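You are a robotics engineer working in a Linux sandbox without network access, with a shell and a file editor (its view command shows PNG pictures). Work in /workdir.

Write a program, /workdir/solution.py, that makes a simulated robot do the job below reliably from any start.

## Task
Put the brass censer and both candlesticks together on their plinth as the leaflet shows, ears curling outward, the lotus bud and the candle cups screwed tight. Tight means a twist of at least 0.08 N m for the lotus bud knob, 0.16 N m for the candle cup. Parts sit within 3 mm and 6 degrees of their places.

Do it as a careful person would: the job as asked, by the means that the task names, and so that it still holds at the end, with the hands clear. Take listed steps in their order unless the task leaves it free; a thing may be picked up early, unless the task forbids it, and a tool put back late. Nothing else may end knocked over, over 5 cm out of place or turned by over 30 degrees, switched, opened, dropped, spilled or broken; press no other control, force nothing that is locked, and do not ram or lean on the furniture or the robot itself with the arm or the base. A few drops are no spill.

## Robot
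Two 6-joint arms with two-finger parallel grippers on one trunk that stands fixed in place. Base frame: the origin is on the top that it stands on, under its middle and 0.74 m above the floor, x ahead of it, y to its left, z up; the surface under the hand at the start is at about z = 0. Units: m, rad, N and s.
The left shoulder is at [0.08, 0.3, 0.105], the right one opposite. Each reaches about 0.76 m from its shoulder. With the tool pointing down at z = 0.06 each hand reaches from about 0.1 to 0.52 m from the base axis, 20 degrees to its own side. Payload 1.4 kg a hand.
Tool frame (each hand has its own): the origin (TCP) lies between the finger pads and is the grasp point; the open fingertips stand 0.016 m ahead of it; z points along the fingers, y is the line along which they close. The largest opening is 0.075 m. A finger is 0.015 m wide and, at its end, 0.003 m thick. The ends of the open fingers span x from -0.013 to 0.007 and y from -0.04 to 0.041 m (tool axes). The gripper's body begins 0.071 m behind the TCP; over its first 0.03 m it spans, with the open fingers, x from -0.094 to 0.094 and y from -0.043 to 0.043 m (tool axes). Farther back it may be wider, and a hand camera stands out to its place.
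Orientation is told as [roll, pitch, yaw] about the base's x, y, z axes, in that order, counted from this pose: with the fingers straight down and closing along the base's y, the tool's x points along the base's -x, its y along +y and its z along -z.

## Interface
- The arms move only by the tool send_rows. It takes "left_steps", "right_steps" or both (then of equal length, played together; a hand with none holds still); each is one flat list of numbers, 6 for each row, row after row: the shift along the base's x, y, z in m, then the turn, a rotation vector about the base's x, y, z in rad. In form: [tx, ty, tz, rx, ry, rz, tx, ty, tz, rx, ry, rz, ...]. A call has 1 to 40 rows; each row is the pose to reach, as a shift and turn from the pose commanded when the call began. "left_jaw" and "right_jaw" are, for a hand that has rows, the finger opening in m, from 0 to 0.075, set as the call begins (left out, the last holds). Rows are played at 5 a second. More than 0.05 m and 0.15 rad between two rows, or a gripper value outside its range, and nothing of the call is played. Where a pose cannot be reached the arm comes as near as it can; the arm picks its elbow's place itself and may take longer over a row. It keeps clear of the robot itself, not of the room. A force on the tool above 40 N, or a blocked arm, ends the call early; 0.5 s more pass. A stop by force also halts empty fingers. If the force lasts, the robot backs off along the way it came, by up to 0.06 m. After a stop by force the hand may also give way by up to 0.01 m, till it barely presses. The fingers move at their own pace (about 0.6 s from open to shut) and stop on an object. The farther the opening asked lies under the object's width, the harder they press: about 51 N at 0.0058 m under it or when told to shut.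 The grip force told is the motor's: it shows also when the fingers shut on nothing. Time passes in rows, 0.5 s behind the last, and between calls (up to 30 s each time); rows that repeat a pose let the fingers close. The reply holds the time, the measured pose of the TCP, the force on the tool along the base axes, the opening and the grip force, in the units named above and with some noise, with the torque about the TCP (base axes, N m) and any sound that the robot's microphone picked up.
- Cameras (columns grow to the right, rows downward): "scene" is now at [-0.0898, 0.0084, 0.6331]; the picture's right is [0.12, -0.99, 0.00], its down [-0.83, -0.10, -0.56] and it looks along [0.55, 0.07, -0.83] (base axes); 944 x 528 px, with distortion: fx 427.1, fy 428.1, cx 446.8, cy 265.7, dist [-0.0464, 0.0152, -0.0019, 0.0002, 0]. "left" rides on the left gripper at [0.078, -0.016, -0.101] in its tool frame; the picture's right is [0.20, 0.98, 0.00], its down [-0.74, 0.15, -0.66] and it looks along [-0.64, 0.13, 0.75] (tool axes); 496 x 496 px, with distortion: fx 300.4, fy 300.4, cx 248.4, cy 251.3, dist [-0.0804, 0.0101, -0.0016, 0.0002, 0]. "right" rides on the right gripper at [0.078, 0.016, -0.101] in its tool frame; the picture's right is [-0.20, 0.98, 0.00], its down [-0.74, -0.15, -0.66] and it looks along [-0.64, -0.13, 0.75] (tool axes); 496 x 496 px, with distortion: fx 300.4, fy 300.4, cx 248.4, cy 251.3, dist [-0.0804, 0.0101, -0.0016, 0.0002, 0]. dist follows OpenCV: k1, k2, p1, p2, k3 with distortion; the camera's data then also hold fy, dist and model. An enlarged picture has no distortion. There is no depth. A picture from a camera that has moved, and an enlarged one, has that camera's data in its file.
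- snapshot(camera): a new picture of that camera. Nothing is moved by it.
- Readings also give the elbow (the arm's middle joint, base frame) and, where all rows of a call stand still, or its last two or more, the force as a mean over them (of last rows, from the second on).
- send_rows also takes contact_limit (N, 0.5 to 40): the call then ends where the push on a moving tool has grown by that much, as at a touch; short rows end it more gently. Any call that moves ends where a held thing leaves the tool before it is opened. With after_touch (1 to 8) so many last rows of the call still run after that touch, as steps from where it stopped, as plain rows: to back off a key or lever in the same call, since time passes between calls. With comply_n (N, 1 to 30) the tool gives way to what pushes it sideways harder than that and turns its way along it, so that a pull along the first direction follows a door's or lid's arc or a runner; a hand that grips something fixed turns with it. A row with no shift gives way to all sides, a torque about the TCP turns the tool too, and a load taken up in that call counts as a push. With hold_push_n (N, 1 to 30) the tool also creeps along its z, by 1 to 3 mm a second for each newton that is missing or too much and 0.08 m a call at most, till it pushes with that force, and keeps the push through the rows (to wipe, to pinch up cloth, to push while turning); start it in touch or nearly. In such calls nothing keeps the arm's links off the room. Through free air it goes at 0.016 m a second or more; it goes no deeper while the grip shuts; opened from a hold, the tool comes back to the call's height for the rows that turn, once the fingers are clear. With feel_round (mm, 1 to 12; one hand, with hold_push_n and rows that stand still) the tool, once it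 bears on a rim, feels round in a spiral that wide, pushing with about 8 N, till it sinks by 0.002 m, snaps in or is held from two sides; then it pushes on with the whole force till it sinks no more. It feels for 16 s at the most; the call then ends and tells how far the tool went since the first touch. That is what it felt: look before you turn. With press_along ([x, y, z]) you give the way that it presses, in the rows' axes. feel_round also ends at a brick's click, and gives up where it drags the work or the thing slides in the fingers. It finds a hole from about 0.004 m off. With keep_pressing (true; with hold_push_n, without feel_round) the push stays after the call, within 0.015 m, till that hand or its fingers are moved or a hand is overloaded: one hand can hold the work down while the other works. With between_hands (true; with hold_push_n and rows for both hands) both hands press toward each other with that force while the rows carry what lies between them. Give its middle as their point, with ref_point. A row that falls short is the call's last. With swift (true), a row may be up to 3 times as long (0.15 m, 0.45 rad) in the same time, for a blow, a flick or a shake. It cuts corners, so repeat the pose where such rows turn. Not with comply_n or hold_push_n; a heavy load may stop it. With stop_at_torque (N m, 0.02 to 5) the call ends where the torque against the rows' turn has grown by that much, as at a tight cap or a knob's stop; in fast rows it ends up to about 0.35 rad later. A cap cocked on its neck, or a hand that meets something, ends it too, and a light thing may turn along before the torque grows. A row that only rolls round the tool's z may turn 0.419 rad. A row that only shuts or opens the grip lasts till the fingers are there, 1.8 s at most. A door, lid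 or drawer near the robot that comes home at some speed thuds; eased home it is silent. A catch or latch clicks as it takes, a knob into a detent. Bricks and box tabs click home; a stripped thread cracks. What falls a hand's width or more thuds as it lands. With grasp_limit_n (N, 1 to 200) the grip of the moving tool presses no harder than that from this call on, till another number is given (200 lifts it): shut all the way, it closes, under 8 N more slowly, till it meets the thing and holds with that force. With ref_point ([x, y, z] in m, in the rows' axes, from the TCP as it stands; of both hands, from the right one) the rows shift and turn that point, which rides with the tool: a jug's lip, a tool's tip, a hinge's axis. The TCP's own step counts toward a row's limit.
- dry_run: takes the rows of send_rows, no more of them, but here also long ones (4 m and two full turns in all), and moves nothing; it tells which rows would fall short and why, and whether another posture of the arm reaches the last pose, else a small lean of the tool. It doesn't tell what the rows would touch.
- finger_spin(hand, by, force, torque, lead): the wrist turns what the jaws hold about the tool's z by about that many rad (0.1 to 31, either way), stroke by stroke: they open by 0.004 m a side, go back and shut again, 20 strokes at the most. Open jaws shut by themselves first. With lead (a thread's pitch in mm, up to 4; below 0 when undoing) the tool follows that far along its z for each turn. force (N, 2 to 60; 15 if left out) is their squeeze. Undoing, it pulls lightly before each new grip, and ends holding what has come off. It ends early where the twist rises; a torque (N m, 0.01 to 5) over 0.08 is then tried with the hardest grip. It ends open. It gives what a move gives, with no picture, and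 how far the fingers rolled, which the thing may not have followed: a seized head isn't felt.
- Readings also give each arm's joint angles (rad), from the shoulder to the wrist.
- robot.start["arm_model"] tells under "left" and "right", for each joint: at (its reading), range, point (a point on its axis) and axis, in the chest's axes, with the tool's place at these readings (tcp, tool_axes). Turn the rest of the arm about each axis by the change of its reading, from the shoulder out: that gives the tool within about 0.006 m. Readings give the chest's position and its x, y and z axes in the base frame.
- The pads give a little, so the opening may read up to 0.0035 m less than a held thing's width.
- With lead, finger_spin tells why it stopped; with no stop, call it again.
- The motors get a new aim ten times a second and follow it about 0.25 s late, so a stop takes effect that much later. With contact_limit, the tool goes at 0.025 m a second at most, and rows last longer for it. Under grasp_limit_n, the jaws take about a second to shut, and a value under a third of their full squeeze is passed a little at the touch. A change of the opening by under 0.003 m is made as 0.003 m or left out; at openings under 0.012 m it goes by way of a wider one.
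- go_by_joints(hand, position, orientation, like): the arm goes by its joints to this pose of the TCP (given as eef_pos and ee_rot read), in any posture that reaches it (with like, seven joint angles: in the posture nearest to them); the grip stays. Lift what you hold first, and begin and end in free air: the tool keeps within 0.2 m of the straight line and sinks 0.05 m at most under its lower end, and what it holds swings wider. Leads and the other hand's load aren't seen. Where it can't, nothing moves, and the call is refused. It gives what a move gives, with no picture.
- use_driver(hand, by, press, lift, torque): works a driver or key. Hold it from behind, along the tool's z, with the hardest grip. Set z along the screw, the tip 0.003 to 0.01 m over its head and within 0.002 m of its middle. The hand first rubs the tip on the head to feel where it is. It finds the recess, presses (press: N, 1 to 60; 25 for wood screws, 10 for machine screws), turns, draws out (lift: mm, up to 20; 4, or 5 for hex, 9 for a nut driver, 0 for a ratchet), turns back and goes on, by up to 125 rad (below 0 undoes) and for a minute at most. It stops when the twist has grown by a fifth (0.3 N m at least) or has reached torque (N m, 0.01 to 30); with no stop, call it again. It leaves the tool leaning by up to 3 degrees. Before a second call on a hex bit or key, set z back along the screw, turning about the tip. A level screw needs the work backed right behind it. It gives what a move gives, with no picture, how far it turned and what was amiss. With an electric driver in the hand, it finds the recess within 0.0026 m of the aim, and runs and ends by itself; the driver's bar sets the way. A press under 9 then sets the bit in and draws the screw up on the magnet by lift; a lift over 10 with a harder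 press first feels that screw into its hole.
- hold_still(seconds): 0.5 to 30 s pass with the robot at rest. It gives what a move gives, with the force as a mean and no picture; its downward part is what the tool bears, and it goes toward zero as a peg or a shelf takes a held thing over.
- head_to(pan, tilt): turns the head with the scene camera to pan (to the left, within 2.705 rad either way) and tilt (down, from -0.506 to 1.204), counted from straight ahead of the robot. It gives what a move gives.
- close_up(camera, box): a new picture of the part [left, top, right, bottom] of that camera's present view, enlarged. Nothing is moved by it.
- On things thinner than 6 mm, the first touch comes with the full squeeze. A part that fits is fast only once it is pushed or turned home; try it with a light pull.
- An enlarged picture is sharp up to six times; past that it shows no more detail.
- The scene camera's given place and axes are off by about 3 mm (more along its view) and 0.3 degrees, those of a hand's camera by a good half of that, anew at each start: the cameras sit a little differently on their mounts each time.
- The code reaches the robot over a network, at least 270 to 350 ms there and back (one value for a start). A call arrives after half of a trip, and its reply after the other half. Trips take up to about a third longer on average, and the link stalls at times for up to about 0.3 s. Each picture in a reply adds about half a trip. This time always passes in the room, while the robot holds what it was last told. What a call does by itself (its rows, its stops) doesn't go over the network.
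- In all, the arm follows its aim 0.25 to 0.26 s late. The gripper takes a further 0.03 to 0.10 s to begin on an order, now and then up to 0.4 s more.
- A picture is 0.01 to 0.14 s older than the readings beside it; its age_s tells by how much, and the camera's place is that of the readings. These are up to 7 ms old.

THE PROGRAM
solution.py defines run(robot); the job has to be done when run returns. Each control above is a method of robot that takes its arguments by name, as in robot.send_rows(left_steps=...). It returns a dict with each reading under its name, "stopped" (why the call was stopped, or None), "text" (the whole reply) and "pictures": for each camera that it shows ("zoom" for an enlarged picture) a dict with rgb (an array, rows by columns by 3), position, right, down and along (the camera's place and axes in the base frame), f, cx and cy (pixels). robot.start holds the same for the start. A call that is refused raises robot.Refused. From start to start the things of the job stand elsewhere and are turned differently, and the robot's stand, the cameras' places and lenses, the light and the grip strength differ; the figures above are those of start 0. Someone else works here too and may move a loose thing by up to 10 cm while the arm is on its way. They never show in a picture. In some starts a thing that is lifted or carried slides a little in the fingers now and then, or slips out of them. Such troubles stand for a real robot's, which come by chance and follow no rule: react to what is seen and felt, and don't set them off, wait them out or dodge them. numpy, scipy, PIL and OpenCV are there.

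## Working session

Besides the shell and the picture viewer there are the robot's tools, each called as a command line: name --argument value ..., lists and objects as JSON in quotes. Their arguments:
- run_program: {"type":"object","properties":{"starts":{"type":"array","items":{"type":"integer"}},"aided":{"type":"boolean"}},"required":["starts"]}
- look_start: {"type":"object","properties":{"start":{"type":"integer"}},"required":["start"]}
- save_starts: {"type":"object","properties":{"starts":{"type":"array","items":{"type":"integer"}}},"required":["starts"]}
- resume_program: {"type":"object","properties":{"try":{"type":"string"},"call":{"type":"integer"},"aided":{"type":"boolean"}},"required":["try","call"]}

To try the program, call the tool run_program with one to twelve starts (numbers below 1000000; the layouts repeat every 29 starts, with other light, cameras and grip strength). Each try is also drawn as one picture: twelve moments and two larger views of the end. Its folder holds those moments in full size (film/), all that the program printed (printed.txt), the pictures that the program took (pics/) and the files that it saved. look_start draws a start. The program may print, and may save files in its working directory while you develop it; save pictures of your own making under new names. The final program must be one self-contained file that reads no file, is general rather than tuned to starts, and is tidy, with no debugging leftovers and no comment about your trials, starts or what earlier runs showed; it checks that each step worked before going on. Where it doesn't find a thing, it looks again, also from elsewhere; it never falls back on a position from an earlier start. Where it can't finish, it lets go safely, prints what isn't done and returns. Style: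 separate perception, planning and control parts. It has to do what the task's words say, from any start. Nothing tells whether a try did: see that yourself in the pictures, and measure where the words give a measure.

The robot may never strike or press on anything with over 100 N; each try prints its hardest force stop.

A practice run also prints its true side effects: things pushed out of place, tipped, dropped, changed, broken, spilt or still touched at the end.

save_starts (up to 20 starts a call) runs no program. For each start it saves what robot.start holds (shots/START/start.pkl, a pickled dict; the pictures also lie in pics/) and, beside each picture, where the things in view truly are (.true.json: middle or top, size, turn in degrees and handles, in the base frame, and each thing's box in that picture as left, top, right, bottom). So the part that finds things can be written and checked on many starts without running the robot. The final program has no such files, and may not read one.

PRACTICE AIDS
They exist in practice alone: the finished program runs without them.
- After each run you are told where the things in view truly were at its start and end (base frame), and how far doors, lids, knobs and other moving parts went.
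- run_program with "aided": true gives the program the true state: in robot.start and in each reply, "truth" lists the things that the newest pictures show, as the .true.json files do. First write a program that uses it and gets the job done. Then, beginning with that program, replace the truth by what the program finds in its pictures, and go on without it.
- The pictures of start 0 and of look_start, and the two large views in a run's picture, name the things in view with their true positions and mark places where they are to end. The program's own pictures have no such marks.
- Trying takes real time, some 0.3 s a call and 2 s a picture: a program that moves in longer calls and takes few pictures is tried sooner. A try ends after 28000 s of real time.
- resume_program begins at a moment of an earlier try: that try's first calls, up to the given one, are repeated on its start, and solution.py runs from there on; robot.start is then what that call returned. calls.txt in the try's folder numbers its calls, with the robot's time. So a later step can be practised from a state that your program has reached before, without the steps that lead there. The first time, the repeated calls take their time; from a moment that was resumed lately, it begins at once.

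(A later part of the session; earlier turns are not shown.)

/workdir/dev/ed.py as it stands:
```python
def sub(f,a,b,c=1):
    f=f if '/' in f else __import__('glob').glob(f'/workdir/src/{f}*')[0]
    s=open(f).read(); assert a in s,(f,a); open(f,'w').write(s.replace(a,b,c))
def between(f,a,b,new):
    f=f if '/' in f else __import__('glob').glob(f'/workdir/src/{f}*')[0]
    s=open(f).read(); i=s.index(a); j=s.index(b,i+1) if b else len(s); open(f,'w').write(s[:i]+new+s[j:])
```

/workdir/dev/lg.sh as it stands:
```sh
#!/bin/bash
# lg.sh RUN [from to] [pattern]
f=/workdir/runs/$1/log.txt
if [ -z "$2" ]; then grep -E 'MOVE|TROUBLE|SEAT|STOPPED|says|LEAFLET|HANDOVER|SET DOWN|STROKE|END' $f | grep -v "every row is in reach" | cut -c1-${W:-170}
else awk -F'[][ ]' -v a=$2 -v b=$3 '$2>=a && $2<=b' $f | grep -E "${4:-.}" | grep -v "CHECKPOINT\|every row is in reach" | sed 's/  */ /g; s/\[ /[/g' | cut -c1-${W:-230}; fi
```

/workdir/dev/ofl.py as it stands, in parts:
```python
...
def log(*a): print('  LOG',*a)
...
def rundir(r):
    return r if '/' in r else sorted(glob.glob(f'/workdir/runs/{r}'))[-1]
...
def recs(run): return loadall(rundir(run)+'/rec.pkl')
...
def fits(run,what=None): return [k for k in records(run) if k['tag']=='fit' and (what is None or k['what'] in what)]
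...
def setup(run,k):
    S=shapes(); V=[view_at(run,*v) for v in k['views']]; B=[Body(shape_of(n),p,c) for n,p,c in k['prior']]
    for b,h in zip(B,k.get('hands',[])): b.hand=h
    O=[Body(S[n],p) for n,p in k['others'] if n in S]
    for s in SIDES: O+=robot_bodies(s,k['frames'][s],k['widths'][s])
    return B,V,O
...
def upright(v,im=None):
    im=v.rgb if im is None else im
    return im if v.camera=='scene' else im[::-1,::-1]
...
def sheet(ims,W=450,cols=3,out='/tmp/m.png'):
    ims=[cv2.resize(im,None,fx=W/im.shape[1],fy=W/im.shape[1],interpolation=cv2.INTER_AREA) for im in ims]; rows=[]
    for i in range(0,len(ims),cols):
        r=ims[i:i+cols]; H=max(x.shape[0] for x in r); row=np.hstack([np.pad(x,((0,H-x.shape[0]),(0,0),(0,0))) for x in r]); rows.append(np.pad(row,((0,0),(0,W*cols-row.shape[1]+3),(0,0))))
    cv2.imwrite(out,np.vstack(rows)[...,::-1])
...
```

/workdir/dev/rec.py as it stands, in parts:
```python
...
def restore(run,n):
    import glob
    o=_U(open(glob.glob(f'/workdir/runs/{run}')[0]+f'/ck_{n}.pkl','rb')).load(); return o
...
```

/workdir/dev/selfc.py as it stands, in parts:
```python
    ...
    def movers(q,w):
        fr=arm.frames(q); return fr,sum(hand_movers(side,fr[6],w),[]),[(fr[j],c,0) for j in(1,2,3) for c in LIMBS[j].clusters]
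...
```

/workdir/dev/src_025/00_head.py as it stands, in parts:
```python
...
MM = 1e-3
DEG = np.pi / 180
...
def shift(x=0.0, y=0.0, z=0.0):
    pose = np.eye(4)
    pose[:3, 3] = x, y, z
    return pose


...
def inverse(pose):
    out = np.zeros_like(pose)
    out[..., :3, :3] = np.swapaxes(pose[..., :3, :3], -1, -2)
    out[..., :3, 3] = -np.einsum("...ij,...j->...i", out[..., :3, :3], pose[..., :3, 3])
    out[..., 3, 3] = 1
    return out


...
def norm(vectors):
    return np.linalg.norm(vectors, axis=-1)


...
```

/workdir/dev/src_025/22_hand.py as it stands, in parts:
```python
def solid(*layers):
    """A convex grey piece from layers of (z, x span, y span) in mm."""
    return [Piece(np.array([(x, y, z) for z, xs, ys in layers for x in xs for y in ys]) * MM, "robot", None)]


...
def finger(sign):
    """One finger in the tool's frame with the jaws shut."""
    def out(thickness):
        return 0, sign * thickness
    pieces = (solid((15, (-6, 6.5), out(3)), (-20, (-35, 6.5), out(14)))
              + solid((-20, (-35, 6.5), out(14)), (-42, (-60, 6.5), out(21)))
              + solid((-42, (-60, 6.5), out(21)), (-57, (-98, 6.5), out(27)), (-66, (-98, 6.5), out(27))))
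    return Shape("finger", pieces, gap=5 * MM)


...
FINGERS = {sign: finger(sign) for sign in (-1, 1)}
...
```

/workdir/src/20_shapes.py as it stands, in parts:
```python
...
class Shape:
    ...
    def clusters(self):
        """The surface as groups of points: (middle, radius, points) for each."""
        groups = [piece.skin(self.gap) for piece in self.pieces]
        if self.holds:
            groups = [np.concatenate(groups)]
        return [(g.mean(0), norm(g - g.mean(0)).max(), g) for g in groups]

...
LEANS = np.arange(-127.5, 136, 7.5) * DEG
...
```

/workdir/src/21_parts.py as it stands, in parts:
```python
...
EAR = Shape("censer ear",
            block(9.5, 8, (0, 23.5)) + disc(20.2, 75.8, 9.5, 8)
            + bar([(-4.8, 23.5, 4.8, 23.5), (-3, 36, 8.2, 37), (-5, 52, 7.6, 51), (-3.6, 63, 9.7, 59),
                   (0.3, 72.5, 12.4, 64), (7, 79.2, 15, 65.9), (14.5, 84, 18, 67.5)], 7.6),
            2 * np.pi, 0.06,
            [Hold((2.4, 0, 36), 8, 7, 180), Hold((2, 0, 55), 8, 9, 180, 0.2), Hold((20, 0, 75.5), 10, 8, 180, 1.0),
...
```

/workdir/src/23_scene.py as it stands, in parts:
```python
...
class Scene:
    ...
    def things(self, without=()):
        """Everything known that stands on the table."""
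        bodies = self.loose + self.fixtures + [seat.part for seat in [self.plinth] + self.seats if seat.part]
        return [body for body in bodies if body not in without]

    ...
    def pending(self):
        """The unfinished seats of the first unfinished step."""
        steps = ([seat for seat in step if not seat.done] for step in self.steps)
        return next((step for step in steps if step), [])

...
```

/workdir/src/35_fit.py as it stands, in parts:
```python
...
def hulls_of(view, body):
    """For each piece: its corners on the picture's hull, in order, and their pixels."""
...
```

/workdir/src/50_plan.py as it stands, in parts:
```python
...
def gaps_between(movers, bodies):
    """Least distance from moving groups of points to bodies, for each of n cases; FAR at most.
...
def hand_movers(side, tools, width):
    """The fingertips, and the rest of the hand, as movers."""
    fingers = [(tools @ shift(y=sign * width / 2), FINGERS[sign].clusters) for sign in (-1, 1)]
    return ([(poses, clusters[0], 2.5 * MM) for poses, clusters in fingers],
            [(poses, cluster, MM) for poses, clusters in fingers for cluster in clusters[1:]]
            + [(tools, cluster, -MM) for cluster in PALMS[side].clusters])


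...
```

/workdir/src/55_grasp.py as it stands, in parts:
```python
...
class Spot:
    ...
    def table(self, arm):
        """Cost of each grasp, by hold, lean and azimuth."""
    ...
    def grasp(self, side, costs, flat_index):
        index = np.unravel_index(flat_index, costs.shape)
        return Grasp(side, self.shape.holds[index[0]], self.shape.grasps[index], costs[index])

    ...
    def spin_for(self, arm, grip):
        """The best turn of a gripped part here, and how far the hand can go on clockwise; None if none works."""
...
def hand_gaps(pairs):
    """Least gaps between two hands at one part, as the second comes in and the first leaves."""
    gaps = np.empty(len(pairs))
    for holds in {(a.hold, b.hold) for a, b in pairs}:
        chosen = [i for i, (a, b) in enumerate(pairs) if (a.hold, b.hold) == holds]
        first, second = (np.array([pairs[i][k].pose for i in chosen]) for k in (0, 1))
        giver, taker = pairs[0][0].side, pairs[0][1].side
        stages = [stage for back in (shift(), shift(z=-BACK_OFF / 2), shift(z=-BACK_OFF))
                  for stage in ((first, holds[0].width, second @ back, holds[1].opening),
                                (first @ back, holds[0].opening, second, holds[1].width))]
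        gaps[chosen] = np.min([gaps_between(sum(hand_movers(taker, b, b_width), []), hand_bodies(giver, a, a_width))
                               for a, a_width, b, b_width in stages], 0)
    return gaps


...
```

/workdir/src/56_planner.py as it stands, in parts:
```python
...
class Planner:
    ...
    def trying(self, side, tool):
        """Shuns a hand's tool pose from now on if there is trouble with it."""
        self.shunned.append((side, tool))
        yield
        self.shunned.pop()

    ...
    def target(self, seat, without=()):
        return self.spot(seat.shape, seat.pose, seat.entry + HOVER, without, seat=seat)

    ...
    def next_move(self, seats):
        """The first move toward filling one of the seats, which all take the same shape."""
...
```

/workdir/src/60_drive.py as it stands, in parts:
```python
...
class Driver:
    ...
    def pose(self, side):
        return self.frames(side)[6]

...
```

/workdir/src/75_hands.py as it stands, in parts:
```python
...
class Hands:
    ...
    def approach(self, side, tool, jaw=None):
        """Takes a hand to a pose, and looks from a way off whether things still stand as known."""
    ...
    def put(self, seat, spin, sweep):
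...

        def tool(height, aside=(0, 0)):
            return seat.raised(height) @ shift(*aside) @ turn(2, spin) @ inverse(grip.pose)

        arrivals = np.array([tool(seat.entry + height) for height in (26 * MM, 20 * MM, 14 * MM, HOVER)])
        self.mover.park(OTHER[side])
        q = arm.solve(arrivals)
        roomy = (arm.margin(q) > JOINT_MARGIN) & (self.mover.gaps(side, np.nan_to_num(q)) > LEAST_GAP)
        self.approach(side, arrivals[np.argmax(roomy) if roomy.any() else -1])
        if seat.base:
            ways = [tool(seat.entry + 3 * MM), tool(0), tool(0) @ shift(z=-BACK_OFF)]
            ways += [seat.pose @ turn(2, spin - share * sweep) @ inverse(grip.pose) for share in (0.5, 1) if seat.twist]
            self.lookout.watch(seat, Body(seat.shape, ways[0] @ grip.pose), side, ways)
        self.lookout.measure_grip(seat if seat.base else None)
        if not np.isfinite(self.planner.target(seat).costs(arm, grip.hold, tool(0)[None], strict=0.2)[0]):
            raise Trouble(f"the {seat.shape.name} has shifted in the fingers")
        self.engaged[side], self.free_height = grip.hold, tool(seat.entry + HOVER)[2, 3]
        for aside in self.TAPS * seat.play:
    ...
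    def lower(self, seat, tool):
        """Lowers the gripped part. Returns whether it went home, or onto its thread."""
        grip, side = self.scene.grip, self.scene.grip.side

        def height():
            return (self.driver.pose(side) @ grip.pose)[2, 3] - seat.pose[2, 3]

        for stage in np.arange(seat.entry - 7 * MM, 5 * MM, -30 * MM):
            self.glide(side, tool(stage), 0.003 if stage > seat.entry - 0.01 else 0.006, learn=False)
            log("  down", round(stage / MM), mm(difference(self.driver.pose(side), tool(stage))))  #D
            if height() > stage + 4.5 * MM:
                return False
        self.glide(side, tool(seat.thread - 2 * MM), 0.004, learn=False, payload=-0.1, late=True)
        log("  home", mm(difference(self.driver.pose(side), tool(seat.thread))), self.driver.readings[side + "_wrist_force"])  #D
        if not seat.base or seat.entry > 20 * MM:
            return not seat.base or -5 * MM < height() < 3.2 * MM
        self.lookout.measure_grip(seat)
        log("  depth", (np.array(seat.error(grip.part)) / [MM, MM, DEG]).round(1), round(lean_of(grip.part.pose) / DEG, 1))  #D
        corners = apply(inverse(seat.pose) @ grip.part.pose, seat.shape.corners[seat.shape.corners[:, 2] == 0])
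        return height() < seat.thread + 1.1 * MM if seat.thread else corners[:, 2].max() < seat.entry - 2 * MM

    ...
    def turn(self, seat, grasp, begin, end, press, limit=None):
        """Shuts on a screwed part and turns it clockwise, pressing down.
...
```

```bash
cd /workdir && cat dev/tr.py; cat > /tmp/e1.py <<'E'
exec(open('/workdir/dev/ofl.py').read())
import re
for d in sorted(glob.glob('/workdir/runs/02[56]_start*')):
    L=open(d+'/log.txt').read().split('\n'); cur=None; R={r['n']:r for r in recs(d)}
    out=[]
    for l in L:
        if 'MOVE' in l: cur=l
        if ' home ' in l and cur and 'ear' in cur:
            n=int(l[1:].split()[0]); v=re.findall(r'\[([^\[\]]*)\]',l); z=float(v[1].split()[2]); F=v[2].split(',')[2]
            t=[t for t in R[n]['reply'].get('truth') or [] if 'ear' in t['name'] and 'block' not in t['name']]
            out.append(f"{n}:{z}/{F.strip()}N/"+','.join(f"{x['centre'][2]*1000:.0f}" for x in t))
    print(d[-11:],*out)
E
python3 /tmp/e1.py
```

```text
exec(open('/workdir/dev/ofl.py').read())
run,a,b,name=sys.argv[1],int(sys.argv[2]),int(sys.argv[3]),sys.argv[4]
last=None
for r in recs(run):
    if a<=r['n']<=b:
        p=r['reply']; t=' '.join(f"{x['name'][-5:]}{np.round(np.array(x['centre'])*1000).astype(int).tolist()}{x.get('yaw',''):}" for x in p.get('truth') or [] if name in x['name'])
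        if 'left_width' in p and r['name']!='head_to':
            s=[s for s in SIDES if s+'_steps' in r['args'] or r['args'].get('hand')==s]
            print(r['n'],r['name'][:4],p['clock'],*[f"{x[0]} w{p[x+'_width']*1000:.1f} f{p[x+'_gripper_force']:.0f} {np.round(np.array(p[x+'_eef_pos'])*1000).astype(int).tolist()} F{p[x+'_wrist_force']}" for x in s],t if t!=last else '')
            last=t
        elif t!=last: print(r['n'],r['name'][:4],t); last=t
/025_start1 678:0.4/5.3N/27,48 736:-0.2/2.5N/5,139 791:2.4/3.3N/139,139
025_start10 514:4.9/4.6N/48,142 530:4.9/3.2N/48,142 538:2.6/3.6N/48,140 593:17.7/7.5N/158,140 602:1.2/3.9N/139,139
025_start11 513:1.1/3.5N/139,48
025_start13 643:1.9/4.4N/48,139 683:2.2/4.9N/139,139
025_start19 886:2.7/2.3N/140,48 923:7.2/6.7N/139,146 942:0.3/2.5N/139,139
/025_start2 547:2.0/3.0N/139,48 632:-1.0/-0.5N/139,139
025_start21 518:0.6/1.9N/139,48 559:1.1/2.9N/139,139
025_start27 525:1.6/3.6N/48,139 605:0.6/3.0N/139,139
025_start33 521:1.4/3.1N/48,139
025_start35 519:2.2/3.7N/139,48 595:0.8/1.0N/139,139
026_start12 615:3.2/-0.2N/48,140 626:3.1/3.8N/48,139 689:1.9/2.4N/139,139
026_start14
026_start15
026_start32 526:1.7/3.6N/139,48 571:4.3/6.6N/138,143 583:18.1/13.7N/139,157 593:4.7/6.6N/139,143 612:17.6/11.7N/139,157 625:4.5/6.3N/139,143 647:4.5/7.0N/139,143 659:16.9/11.7N/139,157 670:4.2/6.9N/139,143 687:17.8/11.5N/139,157 701:3.9/6.4N/139,143 729:4.4/7.4N/139,143 737:4.5/4.2N/139,143 745:4.6/7.1N/139,143 788:16.8/11.7N/139,157 800:3.8/8.9N/139,143 866:0.7/5.1N/139,139
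026_start38 554:1.7/-0.8N/48,139 596:2.2/5.0N/139,139
026_start40 534:1.3/1.6N/139 661:2.5/5.8N/139,139
/026_start5 571:1.5/0.6N/139,48 615:0.9/6.7N/139,139
026_start62 581:0.8/1.6N/139,48 650:0.4/4.2N/139,139
/026_start7 537:0.2/1.4N/139 580:0.8/3.9N/139,139
/026_start8 546:3.0/5.6N/140,48 583:1.9/3.9N/139,139
```

```bash
cd /workdir && grep -E "MOVE censer ear" runs/026_start32/log.txt runs/025_start10/log.txt runs/026_start12/log.txt runs/026_start8/log.txt runs/025_start19/log.txt| cut -c1-170; cat > /tmp/e2.py <<'E'
exec(open('/workdir/dev/ofl.py').read())
for run,n in (('026_start32',626),('026_start32',702),('026_start32',830)):
    J=restore(run,n); g=J.scene.grip; seat=J.move.seat; arm=J.driver.arms[g.side]
    spin,_=J.planner.target(seat).spin_for(arm,g); tool=seat.pose@turn(2,spin)@inverse(g.pose)
    print(run,g.side,'hold',EAR.holds.index(g.hold),'tool in seat'); print((inverse(seat.pose)@tool).round(3))
    tips,hand=hand_movers(g.side,tool[None],0.0076)
    for b in J.scene.things():
        a,c=gaps_between(tips,[b])[0],gaps_between(hand,[b])[0]
        if min(a,c)<0.02: print('  ',b.shape.name,round(a/MM-2.5,1),round(c/MM,1))
E
python3 /tmp/e2.py; python3 dev/tr.py 026_start32 564 594 'censer' | cut -c1-330
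```

```text
runs/026_start32/log.txt:[480 862s] MOVE censer ear [ 0.259 -0.314  0.005] right 1 23 1.5 (True, array([ 0.305, -0.   ,  0.095]))
runs/026_start32/log.txt:[532 937s] MOVE censer ear [ 0.3   -0.294  0.005] right 0 15 2.7 (True, array([ 0.306, -0.105,  0.095]))
runs/025_start10/log.txt:[474 894s] MOVE censer ear [ 0.321 -0.234  0.004] right 0 15 1.4 (True, array([0.262, 0.027, 0.095]))
runs/025_start10/log.txt:[544 987s] MOVE censer ear [ 0.285 -0.208  0.005] right 2 30 2.2 (True, array([0.26 , 0.133, 0.095]))
runs/026_start12/log.txt:[581 1070s] MOVE censer ear [ 0.375 -0.181  0.005] right 0 23 1.7 (True, array([0.274, 0.107, 0.095]))
runs/026_start12/log.txt:[632 1145s] MOVE censer ear [ 0.33  -0.183  0.005] right 0 23 1.6 (True, array([0.265, 0.002, 0.095]))
runs/026_start12/log.txt:[632 1145s] MOVE censer ear [ 0.33  -0.183  0.005] right 0 23 1.6 (True, array([0.265, 0.002, 0.095]))
runs/026_start12/log.txt:[646 1179s] MOVE censer ear [ 0.33  -0.183  0.005] right 0 23 1.6 (True, array([0.265, 0.002, 0.095]))
runs/026_start8/log.txt:[509 916s] MOVE censer ear [ 0.253 -0.375  0.005] right 0 8 1.5 (True, array([ 0.22 , -0.043,  0.095]))
runs/026_start8/log.txt:[552 988s] MOVE censer ear [ 0.298 -0.386  0.005] right 0 23 2.0 (True, array([ 0.216, -0.148,  0.095]))
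runs/025_start19/log.txt:[855 1641s] MOVE censer ear [ 0.257 -0.384  0.005] right 0 15 1.4 (True, array([ 0.286, -0.079,  0.095]))
runs/025_start19/log.txt:[892 1699s] MOVE censer ear [ 0.301 -0.376  0.005] right 0 15 2.0 (True, array([ 0.284, -0.184,  0.095]))
026_start32 right hold 0 tool in seat
[[-0.97   0.013 -0.241  0.003]
 [ 0.013  1.    -0.001  0.001]
 [ 0.241 -0.004 -0.971  0.044]
 [ 0.     0.     0.     1.   ]]
   candlestick foot 36.4 1.0
   censer bowl 5.5 32.6
   censer lid 17.2 22.4
026_start32 right hold 0 tool in seat
[[-0.97   0.012 -0.241  0.003]
 [ 0.012  1.    -0.002  0.001]
 [ 0.241 -0.005 -0.97   0.044]
 [ 0.     0.     0.     1.   ]]
   candlestick foot 36.7 1.0
   censer bowl 5.5 32.7
   censer lid 17.1 22.3
564 clos stand[306, -52, 48]91.0  bowl[306, -52, 103]89.0 r ear[308, 14, 139]89.0 r ear[306, -115, 163]-92.0 r lid[307, -51, 155]98.0
565 send 989.3 r w7.6 f54 [306, -105, 169] F[-1.3, 0.3, -1.1] stand[306, -52, 48]91.0  bowl[306, -52, 103]89.0 r ear[308, 14, 139]89.0 r ear[305, -116, 164]-92.0 r lid[307, -51, 155]98.0
566 send 990.5 r w7.6 f54 [305, -103, 168] F[3.0, 1.4, 0.2] stand[306, -52, 48]91.0  bowl[306, -52, 103]89.0 r ear[308, 14, 139]89.0 r ear[305, -116, 163]-92.0 r lid[307, -51, 155]98.0
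567 clos stand[306, -52, 48]91.0  bowl[306, -52, 103]89.0 r ear[308, 14, 139]89.0 r ear[305, -116, 162]-92.0 r lid[307, -51, 155]98.0
570 send 994.0 r w7.6 f54 [305, -104, 157] F[0.8, 0.7, 1.0] stand[306, -52, 48]91.0  bowl[306, -52, 103]89.0 r ear[308, 14, 139]89.0 r ear[305, -116, 152]-92.0 r lid[307, -51, 155]98.0
571 send 995.8 r w7.6 f54 [304, -103, 148] F[-1.2, -1.4, 6.6] stand[306, -52, 48]91.0  bowl[306, -52, 103]89.0 r ear[308, 15, 138]89.0 r ear[305, -116, 143]-92.0 r lid[307, -51, 155]98.0
572 send 997.6 r w7.6 f54 [305, -105, 168] F[-1.3, -0.6, -2.0] stand[306, -52, 48]91.0  bowl[306, -52, 103]89.0 r ear[308, 14, 139]89.0 r ear[305, -116, 163]-92.0 r lid[307, -51, 155]98.0
573 send 998.8 r w7.6 f54 [304, -103, 169] F[1.1, 0.4, -0.9] stand[306, -52, 48]91.0  bowl[306, -52, 103]89.0 r ear[308, 14, 139]89.0 r ear[304, -116, 164]-92.0 r lid[307, -51, 155]98.0
574 send 1000.1 r w7.6 f54 [306, -103, 170] F[-1.2, 0.6, -0.9] stand[306, -52, 48]91.0  bowl[306, -52, 103]89.0 r ear[308, 14, 139]89.0 r ear[305, -115, 165]-92.0 r lid[307, -51, 155]98.0
578 send 1003.1 r w7.6 f54 [305, -105, 170] F[0.5, 1.0, 0.0] stand[306, -52, 48]91.0  bowl[306, -52, 103]89.0 r ear[308, 14, 139]89.0 r ear[305, -116, 164]-92.0 r lid[307, -51, 155]98.0
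580 clos stand[306, -52, 48]91.0  bowl[306, -52, 103]89.0 r ear[308, 14, 139]89.0 r ear[305, -117, 164]-92.0 r lid[307, -51, 155]98.0
582 send 1006.7 r w7.6 f54 [305, -103, 163] F[0.1, -0.8, 1.5] stand[306, -52, 48]91.0  bowl[306, -52, 103]89.0 r ear[308, 15, 139]89.0 r ear[306, -116, 158]-92.0 r lid[307, -51, 155]98.0
583 send 1009.0 r w7.6 f54 [304, -104, 162] F[-0.1, -4.5, 13.7] stand[307, -52, 47]91.0  bowl[306, -52, 102]89.0 r ear[308, 15, 139]89.0 r ear[305, -117, 157]-92.0 r lid[307, -51, 154]98.0
584 send 1010.4 r w7.6 f54 [306, -103, 170] F[-2.8, -0.5, -2.9] stand[307, -52, 48]91.0  bowl[306, -52, 103]89.0 r ear[309, 15, 139]89.0 r ear[307, -116, 164]-92.0 r lid[307, -51, 155]98.0
585 send 1011.6 r w7.6 f54 [307, -105, 171] F[1.8, 1.1, -0.5] stand[307, -52, 48]91.0  bowl[306, -52, 103]89.0 r ear[309, 15, 139]89.0 r ear[306, -117, 165]-92.0 r lid[307, -51, 155]98.0
586 send 1012.9 r w7.6 f54 [306, -104, 170] F[2.6, 0.2, 0.7] stand[307, -52, 48]91.0  bowl[306, -52, 103]89.0 r ear[309, 15, 139]89.0 r ear[306, -117, 164]-92.0 r lid[307, -51, 155]98.0
587 send 1014.1 r w7.6 f54 [306, -105, 168] F[0.1, 0.3, 0.8] stand[307, -52, 48]91.0  bowl[306, -52, 103]89.0 r ear[309, 15, 139]89.0 r ear[306, -117, 163]-92.0 r lid[307, -51, 155]98.0
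588 send 1015.4 r w7.6 f54 [306, -105, 168] F[0.3, 0.5, -0.6] stand[307, -52, 48]91.0  bowl[306, -52, 103]89.0 r ear[309, 15, 139]89.0 r ear[305, -117, 163]-92.0 r lid[307, -51, 155]98.0
592 send 1019.0 r w7.6 f54 [305, -103, 160] F[-0.1, -0.1, -0.6] stand[307, -52, 48]91.0  bowl[306, -52, 103]89.0 r ear[309, 15, 139]89.0 r ear[305, -116, 155]-92.0 r lid[307, -51, 155]98.0
593 send 1021.1 r w7.6 f54 [305, -104, 148] F[0.3, -0.6, 6.6] stand[307, -52, 48]91.0  bowl[306, -52, 103]89.0 r ear[309, 15, 139]89.0 r ear[305, -116, 143]-92.0 r lid[307, -51, 155]98.0
594 send 1022.9 r w7.6 f54 [302, -102, 171] F[-0.7, -0.5, -1.4] stand[307, -52, 48]91.0  bowl[307, -52, 103]88.0 r ear[309, 15, 139]88.0 r ear[303, -115, 165]-92.0 r lid[307, -51, 155]98.0Traceback (most recent call last):
  File "/tmp/e2.py", line 4, in <module>
    spin,_=J.planner.target(seat).spin_for(arm,g); tool=seat.pose@turn(2,spin)@inverse(g.pose)
    ^^^^^^
TypeError: cannot unpack non-iterable NoneType object
```

```bash
cd /workdir && cat > /tmp/e3.py <<'E'
exec(open('/workdir/dev/ofl.py').read())
run='026_start32'; ims=[]
for k in fits(run):
    if k['n'] in (564,) and not ims:
        B,V,O=setup(run,k)
        for v in V:
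            im=np.ascontiguousarray((255*(v.rgb/255.)**0.6).astype(np.uint8))
            R=[b for b in O if b.shape.name in('finger','candlestick foot')]
            for b in R:
                for P in hulls_of(v,b):
                    if len(P)>2: cv2.polylines(im,[np.round(np.reshape(P,(-1,2))*16).astype(np.int32)],True,(0,255,0),1,cv2.LINE_AA,4)
            ims.append(upright(v,im))
sheet(ims,500,3)
E
grep -n "def hulls_of" -A14 src/3*.py; python3 /tmp/e3.py; ls runs/026_start32/film | head -20
```

```text
src/35_fit.py:32:def hulls_of(view, body):
src/35_fit.py-33-    """For each piece: its corners on the picture's hull, in order, and their pixels."""
src/35_fit.py-34-    pixels, first, hulls = view.pixels(apply(body.pose, body.shape.corners)), 0, []
src/35_fit.py-35-    for piece in body.shape.pieces:
src/35_fit.py-36-        own = pixels[first:first + len(piece.corners)]
src/35_fit.py-37-        first += len(own)
src/35_fit.py-38-        order = cv2.convexHull(own.astype(np.float32), returnPoints=False)[:, 0] if own.min() > -9e3 else []
src/35_fit.py-39-        hulls.append((order, own[order]))
src/35_fit.py-40-    return hulls
src/35_fit.py-41-
src/35_fit.py-42-
src/35_fit.py-43-def paint(mask, hulls):
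src/35_fit.py-44-    for _, pixels in hulls:
src/35_fit.py-45-        if len(pixels) > 2:
src/35_fit.py-46-            cv2.fillConvexPoly(mask, np.round(pixels * 16).astype(np.int32), 1, shift=4)
00_0s.png
01_214s.png
02_455s.png
03_896s.png
04_1166s.png
05_1282s.png
06_1513s.png
07_1673s.png
08_1787s.png
09_2021s.png
10_2154s.png
11_2407s.png
```

View /tmp/m.png

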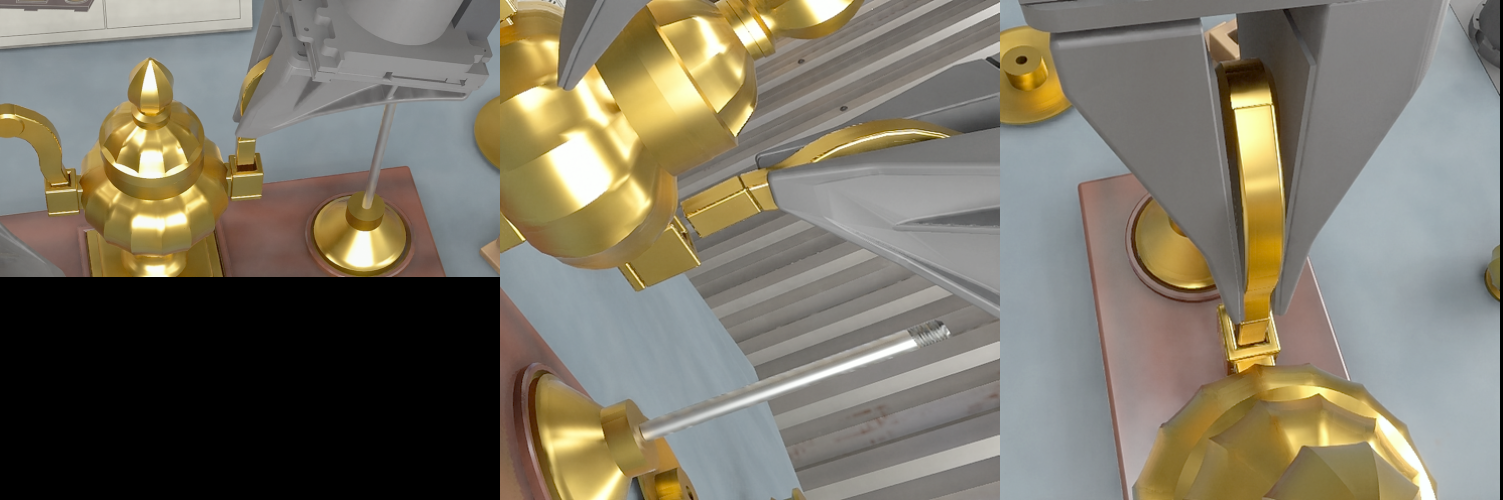

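```bash
cd /workdir && cat src/20_shapes.py | sed -n 1,179p
```

```text
# =============================================================================
# Models: the parts and the gripper
# =============================================================================

class Piece:
    """A convex piece of a shape.

    look names its material. give tells how far (as a share of its radius) its
    outline may lie inside the model, as on flutes; None keeps it out of fits.
    """

    def __init__(self, corners, look="brass", give=0.0, round_=False):
        self.corners, self.look, self.give, self.round = np.asarray(corners, float), look, give, round_

    def planes(self):
        return np.unique(ConvexHull(self.corners).equations.round(7), axis=0)

    def distance(self, points):
        """At least how far points are from the piece; negative inside it."""
        return (points @ self.planes[:, :3].T + self.planes[:, 3]).max(-1)

    def skin(self, gap):
        """Points about gap apart all over the surface."""
        points = [self.corners]
        for a, b, c in self.corners[ConvexHull(self.corners).simplices]:
            steps = int(2 * norm(np.array([b - a, c - b, a - c])).max() / gap) + 1
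            i, j = np.tril_indices(steps + 1)
            points.append(a + np.outer(i / steps, b - a) + np.outer(j / steps, c - b))
        points = np.concatenate(points)
        kept = np.unique(np.round(points / gap).astype(int), axis=0, return_index=True)[1]
        return points[np.union1d(kept, np.arange(8 * (len(self.corners) <= 16)))]


def lathe(profile, look="brass", give=0.0, sides=40):
    """Pieces of a body of revolution from its (radius, height) corners in mm."""
    angles = np.arange(sides) * 2 * np.pi / sides
    rings = [np.c_[r * np.cos(angles), r * np.sin(angles), np.full(sides, z)] * MM for r, z in profile]
    return [Piece(np.r_[a, b], look, give, True) for a, b in zip(rings, rings[1:]) if a[0, 2] != b[0, 2]]


def block(xs, ys, zs, look="brass", give=0.0):
    """A box from its spans in mm; a single number is a span centred on zero."""
    spans = [(-s / 2, s / 2) if np.isscalar(s) else s for s in (xs, ys, zs)]
    return [Piece(np.array(list(itertools.product(*spans))) * MM, look, give)]


def plate(outline, thickness):
    """A convex outline of (x, z) corners in mm, made thick along y."""
    return [Piece(np.array([(x, y, z) for x, z in outline for y in (-thickness / 2, thickness / 2)]) * MM)]


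class Shape:
    """A rigid thing. Its origin is the middle of its underside and z is its axis.

    period is the turn about z after which it looks the same; 0 if it is round.
    """

    def __init__(self, name, pieces, period=0.0, mass=0.0, holds=(), gap=6 * MM):
        self.name, self.pieces, self.period, self.mass, self.holds, self.gap = name, pieces, period, mass, holds, gap
        self.corners = np.concatenate([piece.corners for piece in pieces])
        self.low, self.high = self.corners.min(0), self.corners.max(0)
        self.middle = (self.low + self.high) / 2
        self.radius = norm(self.corners - self.middle).max()
        self.box = np.array(list(itertools.product(*zip(self.low, self.high))))
        self.look = pieces[0].look

    def centre(self):
        """About where its weight acts."""
        return np.average([piece.corners.mean(0) for piece in self.pieces], 0,
                          [ConvexHull(piece.corners).volume for piece in self.pieces])

    def rests(self):
        """The different poses in which it can lie on a level top, its centre over the origin."""
        arms = self.corners - self.centre
        rocking = rotation_of([0.02, 0.03, 0.01]) @ np.array(list(itertools.product((-1, 1), repeat=3))).T * 1.5 * DEG
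        downs = []
        for down in sorted(ConvexHull(self.corners).equations[:, :3], key=lambda normal: normal[2]):
            twins = down * [[1, 1, 1], [-1, -1, 1] if self.period == np.pi else [1, 1, 1]]
            known = any(abs(other[2] - down[2]) < 0.1 if self.period == 0 else (twins @ other).max() > 0.95
                        for other in downs)
            if not known and (arms @ unit(down + rocking.T).T).max(0).min() > (arms @ down).max() - 0.01 * MM:
                downs.append(down)
        return [make_pose(Rotation.align_vectors([-UP], [down])[0].as_matrix(), UP * (arms @ down).max())
                @ shift(*-self.centre) for down in downs]

    def turned(self, rest, step):
        """A rest turned about the vertical in steps, through all the ways in which it looks different."""
        span = self.period if abs(rest[2, 2]) > 0.999 else 2 * np.pi
        return turn(2, np.arange(0, max(span - 1e-6, 1e-6), step)) @ rest

    def field(self):
        """Distances to the shape on a grid around it: first corner, cell size, values."""
        cell = max(1.25 * MM, (np.prod(self.high - self.low + 0.03) / 3e5) ** (1 / 3))
        corner = self.low - 0.015
        filled = np.zeros(np.ceil((self.high + 0.015 - corner) / cell).astype(int) + 1, bool)
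        for piece in self.pieces:
            spans = tuple(slice(int(a), int(b) + 2) for a, b in
                          zip((piece.corners.min(0) - corner) / cell, (piece.corners.max(0) - corner) / cell))
            points = np.moveaxis(np.mgrid[spans], 0, -1) * cell + corner
            filled[spans] |= piece.distance(points) < 0.4 * cell
        return corner, cell, (distance_transform_edt(~filled) * cell).astype(np.float32)

    def distance(self, points):
        """How far points in the shape's frame are from it."""
        if len(self.pieces) <= 2 and not self.pieces[0].round:
            return np.min([piece.distance(points) for piece in self.pieces], 0)
        corner, cell, values = self.field
        place = (points - corner) / cell
        within = np.clip(place, 0, np.array(values.shape) - 1)
        index = (within + 0.5).astype(int)
        return np.hypot(values[index[..., 0], index[..., 1], index[..., 2]], norm(place - within) * cell)

    def clusters(self):
        """The surface as groups of points: (middle, radius, points) for each."""
        groups = [piece.skin(self.gap) for piece in self.pieces]
        if self.holds:
            groups = [np.concatenate(groups)]
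        return [(g.mean(0), norm(g - g.mean(0)).max(), g) for g in groups]

    def filling(self):
        """Some points spread evenly through its brass."""
        points = np.random.default_rng(0).uniform(self.low, self.high, (6000, 3))
        inside = np.min([piece.distance(points) for piece in self.pieces if piece.look == "brass"], 0) < -0.5 * MM
        return points[inside][:100]

    def grasps(self):
        """Tool poses in the shape's frame, by hold, lean and azimuth; NaN where a hold has none."""
        return np.array([hold.tool_poses() for hold in self.holds])


LEANS = np.arange(-127.5, 136, 7.5) * DEG
AZIMUTHS = np.arange(24) * 15 * DEG
FINGER_END = 15.5 * MM
WIDE_OPEN = 75 * MM


class Hold:
    """A place to grip a shape, in mm.

    point lies midway between the two pads, which are width apart. The fingers' ends
    reach depth below it. every is the turn (degrees) between the azimuths that fit.
    give is by how many degrees the pads turn the part as they shut; at a slanted hold that is more.
    """

    def __init__(self, point, width, depth, every=15, cost=0.0, slanted=False):
        self.point, self.width, self.depth = np.array(point) * MM, width * MM, depth * MM
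        self.fits = (np.round(AZIMUTHS / DEG) - 90 * slanted) % every == 0
        self.opening = min(WIDE_OPEN, self.width + 18 * MM)
        self.cost, self.slanted, self.give = cost, slanted, 4.0 if slanted else 1.2

    def tool_pose(self, lean, azimuth):
        """The tool in the shape's frame, leaning from the shape's axis toward azimuth."""
        pad = shift((self.depth - 6 * MM) * np.sin(lean), 0,
                    max(self.depth * np.cos(lean), min(self.depth, 7 * MM)) - FINGER_END)
        return shift(*self.point) @ turn(2, azimuth) @ turn(1, -lean) @ FINGERS_DOWN @ pad

    def tool_poses(self):
        poses = np.array([self.tool_pose(lean, AZIMUTHS) for lean in LEANS])
        poses[:, ~self.fits] = np.nan
        return poses


def bar(rungs, thickness):
    """A flat curved bar from rungs across it, each (x, z, x, z) in mm."""
    return sum((plate(np.reshape([a, b], (4, 2)), thickness) for a, b in zip(rungs, rungs[1:])), [])


def disc(x, z, radius, thickness):
    angles = np.arange(24) * np.pi / 12
    return plate(np.c_[x + radius * np.cos(angles), z + radius * np.sin(angles)], thickness)
```

```bash
cd /workdir && python3 - <<'E'
exec(open('dev/ed.py').read())
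sub('50','''    """The fingertips, and the rest of the hand, as movers."""
    fingers = [(tools @ shift(y=sign * width / 2), FINGERS[sign].clusters) for sign in (-1, 1)]
    return ([(poses, clusters[0], 2.5 * MM) for poses, clusters in fingers],
            [(poses, cluster, MM) for poses, clusters in fingers for cluster in clusters[1:]]
''','''    """The fingertips, and the rest of the hand, as movers. A narrow slot between the fingers counts as solid."""
    fingers = [(tools @ shift(y=sign * width / 2), FINGERS[sign].clusters) for sign in (-1, 1)]
    slot = [(tools, FINGERS[1].clusters)] * int(width < 15 * MM)
    return ([(poses, clusters[0], 2.5 * MM) for poses, clusters in fingers],
            [(poses, cluster, MM) for poses, clusters in fingers + slot for cluster in clusters[1:]]
''')
sub('20','''        return corner, cell, (distance_transform_edt(~filled) * cell).astype(np.float32)
''','''        cells = np.where(filled, 1 - distance_transform_edt(filled), distance_transform_edt(~filled))
        return corner, cell, (cells * cell).astype(np.float32)
''')
sub('20','''        """How far points in the shape's frame are from it."""''','''        """How far points in the shape's frame are from it; negative inside it."""''')
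sub('20','''        return np.hypot(values[index[..., 0], index[..., 1], index[..., 2]], norm(place - within) * cell)
''','''        near = values[index[..., 0], index[..., 1], index[..., 2]]
        return np.copysign(np.hypot(near, norm(place - within) * cell), near)
''')
E
grep -n "\.distance(" src/*.py | cut -c1-170; cat > /tmp/e4.py <<'E'
exec(open('/workdir/dev/ofl.py').read())
for run,n in (('026_start32',480),('026_start32',532),('026_start12',581),('026_start12',632),('026_start8',509),('026_start8',552),('026_start40',None),('026_start62',None)):
    if n is None: n=int([l for l in open(rundir(run)+'/log.txt') if 'MOVE censer ear' in l][-1][1:].split()[0])
    J=restore(run,n); t=time.time(); m=J.planner.next_move(J.scene.pending())
    print(run,n,m.grasp.side,EAR.holds.index(m.grasp.hold),round(np.arccos(-m.grasp.pose[2,2])/DEG),round(m.cost,1),round(time.time()-t,1))
    T=J.planner.target(m.seat).table(J.driver.arms['right'])
    if n==532:
        for h in range(3): print(h,*[f'{LEANS[i]/DEG:.0f}@{a*15}:{T[h,i,a]:.1f}' for i,a in zip(*np.nonzero(np.isfinite(T[h])))])
E
python3 /tmp/e4.py
```

```text
src/20_shapes.py:104:            filled[spans] |= piece.distance(points) < 0.4 * cell
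src/20_shapes.py:111:            return np.min([piece.distance(points) for piece in self.pieces], 0)
src/20_shapes.py:131:        inside = np.min([piece.distance(points) for piece in self.pieces if piece.look == "brass"], 0) < -0.5 * MM
src/40_find.py:144:    held = shape.distance(apply(inverse(poses), pinch[:3, 3])) < 14 * MM
src/50_plan.py:26:            gaps[cases] = np.minimum(gaps[cases], body.shape.distance(apply(relative, points)).min(1) + allowance)
src/56_planner.py:192:        room = np.min([body.shape.distance(apply(inverse(body.pose), places + 0.015 * UP))
src/70_look.py:176:            on_plinth = plinth.shape.distance(apply(inverse(plinth.pose), place[None]))[0] < 0.01
026_start32 480 right 1 23 1.5 2.6
026_start32 532 right 0 15 2.7 0.9
0 -22@0:2.0 -15@0:1.9 15@180:1.0 22@180:0.8 30@180:0.8 38@180:0.8 45@180:0.9 52@180:0.9
1 -38@0:2.1 -30@0:2.1 -22@0:1.7 -15@0:2.0 7@180:3.3 15@180:1.1 22@180:1.1 30@180:1.2 38@180:1.4 45@180:1.6 52@180:1.8 60@180:2.0 68@180:2.3
2 -52@0:2.5 -45@0:2.5 -38@0:2.1 -30@0:2.0 -22@0:2.2 -15@0:4.3 15@180:4.2 22@180:2.0 30@180:2.0 38@180:2.3 45@180:2.8 52@180:3.5 60@180:4.6 68@180:5.9 75@180:7.8
026_start12 581 right 0 23 1.7 2.0
026_start12 632 right 0 23 1.6 1.0
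026_start8 509 right 0 8 1.5 1.3
026_start8 552 right 0 23 2.0 0.6
026_start40 540 right 1 23 10.6 4.6
026_start62 587 left 1 23 8.9 6.0
```

```bash
cd /workdir && python3 - <<'E'
exec(open('dev/ed.py').read())
sub('22','''              + solid((-20, (-35, 6.5), out(14)), (-42, (-60, 6.5), out(21)))
              + solid((-42, (-60, 6.5), out(21)), (-57, (-98, 6.5), out(27)), (-66, (-98, 6.5), out(27))))''',
'''              + solid((-20, (-35, 6.5), out(14)), (-41, (-65, 6.5), out(21)))
              + solid((-41, (-65, 6.5), out(21)), (-55, (-98, 6.5), out(27)), (-66, (-98, 6.5), out(27))))''')
sub('55','''    """Least gaps between two hands at one part, as the second comes in and the first leaves."""''','''    """Least gaps between two hands at one part, as the second comes in and shuts, and the first leaves."""''')
sub('55','''                                (first @ back, holds[0].opening, second, holds[1].width))]
''','''                                (first @ back, holds[0].opening, second, holds[1].width))]
        stages += [(first, holds[0].width, second, holds[1].width)]
''')
sub('75','''-5 * MM < height() < 3.2 * MM''','''-5 * MM < height() < 5.5 * MM''')
sub('75','''        self.approach(side, arrivals[np.argmax(roomy) if roomy.any() else -1])
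''','''        with self.planner.trying(side, tool(0)):
            self.approach(side, arrivals[np.argmax(roomy) if roomy.any() else -1])
''')
E
python3 /tmp/e4.py | cut -c1-150; cat dev/plan_test.py; W=200 dev/lg.sh 026_start62 280 310 | grep -v "settle\|scan\|CHECK" | awk '!/ grip /||(++c%12==1)' | head -30;  W=200 dev/lg.sh 026_start62 740 850 | grep -v "settle\|scan\|CHECK" | awk '!/ grip /||(++c%12==1)' | head -50
```

```text
026_start32 480 right 1 23 1.5 2.6
026_start32 532 right 1 23 2.8 0.9
0 -22@0:2.0 -15@0:2.3 15@180:1.9 22@180:0.8 30@180:0.8 38@180:0.8 45@180:0.9 52@180:0.9
1 -38@0:2.7 -30@0:2.1 -22@0:1.7 -15@0:2.0 7@180:3.3 15@180:1.1 22@180:1.1 30@180:1.2 38@180:1.4 45@180:1.6 52@180:1.8 60@180:2.0 68@180:2.3
2 -52@0:2.5 -45@0:2.5 -38@0:2.1 -30@0:2.0 -22@0:2.2 -15@0:4.3 15@180:4.2 22@180:2.0 30@180:2.0 38@180:2.3 45@180:2.8 52@180:3.5 60@180:4.6 68@180:5.9 
026_start12 581 right 0 23 1.7 2.0
026_start12 632 right 0 23 1.6 1.0
026_start8 509 right 0 8 1.5 1.2
026_start8 552 right 0 23 2.0 0.6
026_start40 540 right 1 38 10.5 4.8
026_start62 587 left 1 23 8.6 6.7
exec(open('/workdir/dev/fit_test.py').read().split("if __name__")[0])
from off import things
ARMS={s:Arm(s) for s in SIDES}
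def world(i):
    T=things(i); sc=Scene(); sc.loose=[body_of(t) for t in T if t['name'] in SH]; p=[t for t in T if 'plinth' in t['name']][0]
    for b in sc.loose:
        if b.shape is EAR: b.pose=b.pose@shift(-0.0025)@turn(1,3*DEG); sc.fixtures+=post_under(b)
        if b.shape is KNOB: b.pose=standing(*b.middle[:2],0,np.arctan2(b.pose[1,2],b.pose[0,2]))@(lambda r:turn(2,-np.arctan2(r[1,2],r[0,2]))@r)(usual_rests(KNOB)[0])
    sc.plinth.part=Body(PLINTH,standing(*p['centre'][:2],0,np.radians(p['yaw'])))
    sc.fixtures.append(Body(Shape('leaflet',plate([(0,0),(160,285),(200,285),(250,0)],500)),shift(0.53,0.1)))
    sc.note_table(); return sc
import types
def log(*a): pass
def lean_deg(g): return round(np.arccos(-g.pose[2,2])/DEG)
def dry(job,verbose=False):
    sc,pl,ARMS=job.scene,job.planner,job.driver.arms; out=[]; n=0
    while (seats:=sc.pending()) and n<32:
        n+=1; sh=seats[0].shape; nm=sh.name.split()[-1]; t0=time.time()
        def force(seat):
            b=seat.part or next((b for b in sc.loose if b.shape is sh),None) or Body(sh,None); b.pose=seat.pose; sc.fill(seat,b); seat.tight=True
        if seats[0].part: seats[0].tight=True; continue
        if not any(b.shape is sh for b in sc.loose): out.append(nm+'?'); force(seats[0]); continue
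        try: m=pl.next_move(seats)
        except Trouble as e: out.append(nm.upper()+'!take'); force(seats[0]); continue
        g=m.grasp; tag=f"{nm}:{g.side[0]}{lean_deg(g)}/{g.cost:.0f}"
        if m.seat is None: out.append(nm.upper()+'!plan'); force(seats[0]); continue
        sc.forget(m.part); sc.grip=Grip(g.side,m.part,g.hold,inverse(g.pose))
        for k in range(4):
            if sp:=pl.target(m.seat).spin_for(ARMS[g.side],sc.grip): break
            h=pl.handover(sc.grip,m.seat)
            if not h: tag+='!HAND'; continue
            g=h.taking; tag+=f">{g.side[0]}{lean_deg(g)}h{sh.holds.index(g.hold)}/{h.cost:.0f}"; sc.grip=Grip(g.side,m.part,g.hold,inverse(g.pose))
        m.part.pose=m.seat.pose@turn(2,sp[0] if sp else 0); sc.fill(m.seat,m.part)
        if m.seat.base is None: tag+='R'
        if m.seat.twist:
            for P,L in((3,10),(16,5)):
                s=pl.stroke(m.seat,P,L); tag+=f"[{s.grasp.side[0]}{(s.begin-s.end)/DEG:.0f}]" if s else '[NONE]'
            m.seat.tight=True
        if time.time()-t0>6: tag+=f'({time.time()-t0:.0f}s)'
        if verbose or g.cost>6 or '[' in tag or 'R' in tag or '>' in tag or '!' in tag: out.append(tag)
    return ' '.join(out)
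if __name__=='__main__':
  for i in map(int,sys.argv[1:]) if sys.argv[1:] else range(29):
    sc=world(i); t0=time.time()
    job=types.SimpleNamespace(scene=sc,planner=Planner(ARMS,sc,np.random.default_rng(0)),driver=types.SimpleNamespace(arms=ARMS))
    print(i,dry(job),f'{time.time()-t0:.0f}s',flush=True)
[285 434s] inspect r lid [-0.4 -0.4 -0. -0. -0.1 0.2] 0.70 28:0.89,110:0.82,95:0.52 ERR[-1.2 -1. -0. ] | stack [0.1 -0. 0. -0. -0. -0. ] 0.79 115:0.83,107:0.79,58:0.74 cam[0.3 0. -0.1] cam[-0. 0.1 0. 
[285 434s] inspect r lid [-0.5 -0.4 -0. -0. -0.1 0.5] 0.71 29:0.89,108:0.82,97:0.54 ERR[-1.2 -1. -0. ] | stack [0.1 -0. 0. -0. -0. -0. ] 0.80 115:0.83,107:0.80,58:0.74 cam[0.3 -0. -0.1] cam[-0.1 0.1 0
[285 434s] SEAT censer lid [0.7 -0. 0.1] 0.1
[285 434s] MOVE lotus bud [0.212 -0.357 0.01 ] left 0 38 2.4 (False, array([0.39, 0.48, 0. ]))
[293 453s] locate s bud [-0.5 0.8 0.6 0.6 0.1 -0.1] 0.83 137:0.84,201:0.83 ERR[-1.9 0.7 1. ] cam[-0.5 0. -0.9]
[296 457s] send_rows says None ["left hand out of reach, approached as far as the arm can: row 4 (row 4: the arm would meet the robot's body; short by 0.003 m and 0.0 rad)"]
[297 458s] TROUBLE the left arm was stopped: out of reach
[300 463s] MOVE lotus bud [0.212 -0.356 0.011] right 0 68 2.2 (False, array([0.155, 0.097, 0.01 ]))
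[307 489s] locate s bud [-0. 0. 0. 0.4 -0.2 -0.1] 0.82 157:0.82,198:0.82 ERR[-1.9 0.8 1.1] cam[-0.7 0.3 -0.5]
[310 494s] at grasp [0.1 0.5 -0.1 0. 0. 0.1]
[743 1300s] grip stem [0.3 -0.5 -0.2 -0. 0. 0. ] 0.86 179:0.86,168:0.86,131:0.84 ERR[-2.3 -2.3 1.6] | stack [0.5 1.2 0.1 0. -0. -0. ] 0.60 110:0.60,67:0.43,73:0.75 cam[0.2 -0.2 -0.1] cam[-0.1 -0.1 -0.
[743 1300s] miss [-0.4 -1.9 3.1 -0.1 0.3 -0. ] 0.0232
[747 1302s] miss [-0.2 -0.3 3.9 -0.1 0.3 -0. ] 0.0232
[748 1306s] down 105 [-0.4 -0.4 7.8 -0.1 -1.5 -0.1]
[754 1310s] miss [0.6 0.7 4.1 0.1 -0.2 0.4] 0.0232
[759 1314s] miss [0.5 -0.3 3. 0.1 -0.1 -0. ] 0.0232
[760 1318s] down 105 [0.4 -0.2 7.9 -0. -1.7 -0.1]
[767 1323s] miss [-0.6 0.8 2.3 0.1 -0.1 -0.1] 0.0232
[773 1328s] miss [0.1 -1.9 2.7 -0.1 -0.2 -0.4] 0.0232
[779 1334s] miss [0.3 0.8 2.8 -0. -0.1 -0. ] 0.0232
[783 1337s] miss [0.4 -0.2 3.4 -0. 0.1 0. ] 0.0232
[784 1340s] down 105 [1.7 -0.1 7.8 0. -2. -0.1]
[790 1344s] miss [0.3 -0.5 4.4 0. -0. 0.1] 0.0232
[791 1348s] down 105 [0.2 -0.2 8.1 0.1 -1.5 -0.1]
[798 1352s] miss [0.1 -0.1 2.6 0.2 -0.1 -0.1] 0.0232
[799 1356s] down 105 [0.6 -0.1 8.4 -0. -1.7 -0.2]
[807 1362s] miss [1. 0.5 2.5 0.1 -0.1 0.2] 0.0232
[811 1365s] miss [0.7 0.4 1.8 0.1 0.4 0. ] 0.0232
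[818 1372s] grip stem [-0.1 0. 0. -0. -0. 0. ] 0.86 176:0.87,170:0.86,126:0.86 ERR[-1.9 -2. 1.8] | stack [-0.1 0. 0. -0. -0. 0. ] 0.56 106:0.56,65:0.42,71:0.70 cam[-0.1 0.1 -0. ] cam[-0. -0. -0.]
[818 1372s] miss [0.2 0.3 2.3 0. 0.4 -0.3] 0.0232
[819 1376s] down 105 [1.1 0.3 8.2 0.1 -1.5 -0.1]
[820 1377s] TROUBLE the fluted stem does not go into its seat
[825 1388s] watch right [-0.09 -0.14 0.15]
[836 1403s] miss [0.4 -0.3 2.2 -0. -0.2 0.1] 0.0232
[837 1407s] down 105 [-0.1 -0.3 -0.2 -0.1 0.2 -0.1]
[838 1409s] down 75 [-0.6 -0.3 -0.2 -0. 0. -0.1]
[839 1411s] down 45 [-0.6 0.6 0.4 -0.2 0.1 -0.1]
[840 1413s] down 15 [-0.4 -0.5 0.5 -0.1 -0.1 0.1]
[841 1415s] home [-1. 0.5 1.4 0.1 0.2 -0.2] [-0.3, 0.2, 5.5]
[847 1420s] inspect stem [0.7 1.1 0.1 -0.1 -0.2 -0.1] 0.80 157:0.74,166:0.82,118:0.86 ERR[-0.5 -0.1 0.3] | stack [-1.3 1.3 0.3 0. -0. 0. ] 0.57 52:0.43,106:0.69,67:0.50 cam[-0.6 1.2 0.8] cam[-0.1 -1. 
[847 1420s] inspect stem [0.8 1.3 0.2 0.1 -0.4 0.1] 0.80 157:0.74,167:0.81,117:0.87 ERR[-0.4 -0.1 0.4] | stack [-1.3 1.5 0.2 0. -0. 0. ] 0.55 52:0.45,106:0.64,68:0.51 cam[-0.7 1.1 1. ] cam[-0.1 -0.8 0
[847 1420s] SEAT fluted stem [2. 0.1 0.3] 0.3
[847 1420s] MOVE drip pan [0.299 -0.236 0. ] left 0 38 0.4 (True, array([0.305, 0.299, 0.106]))
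```

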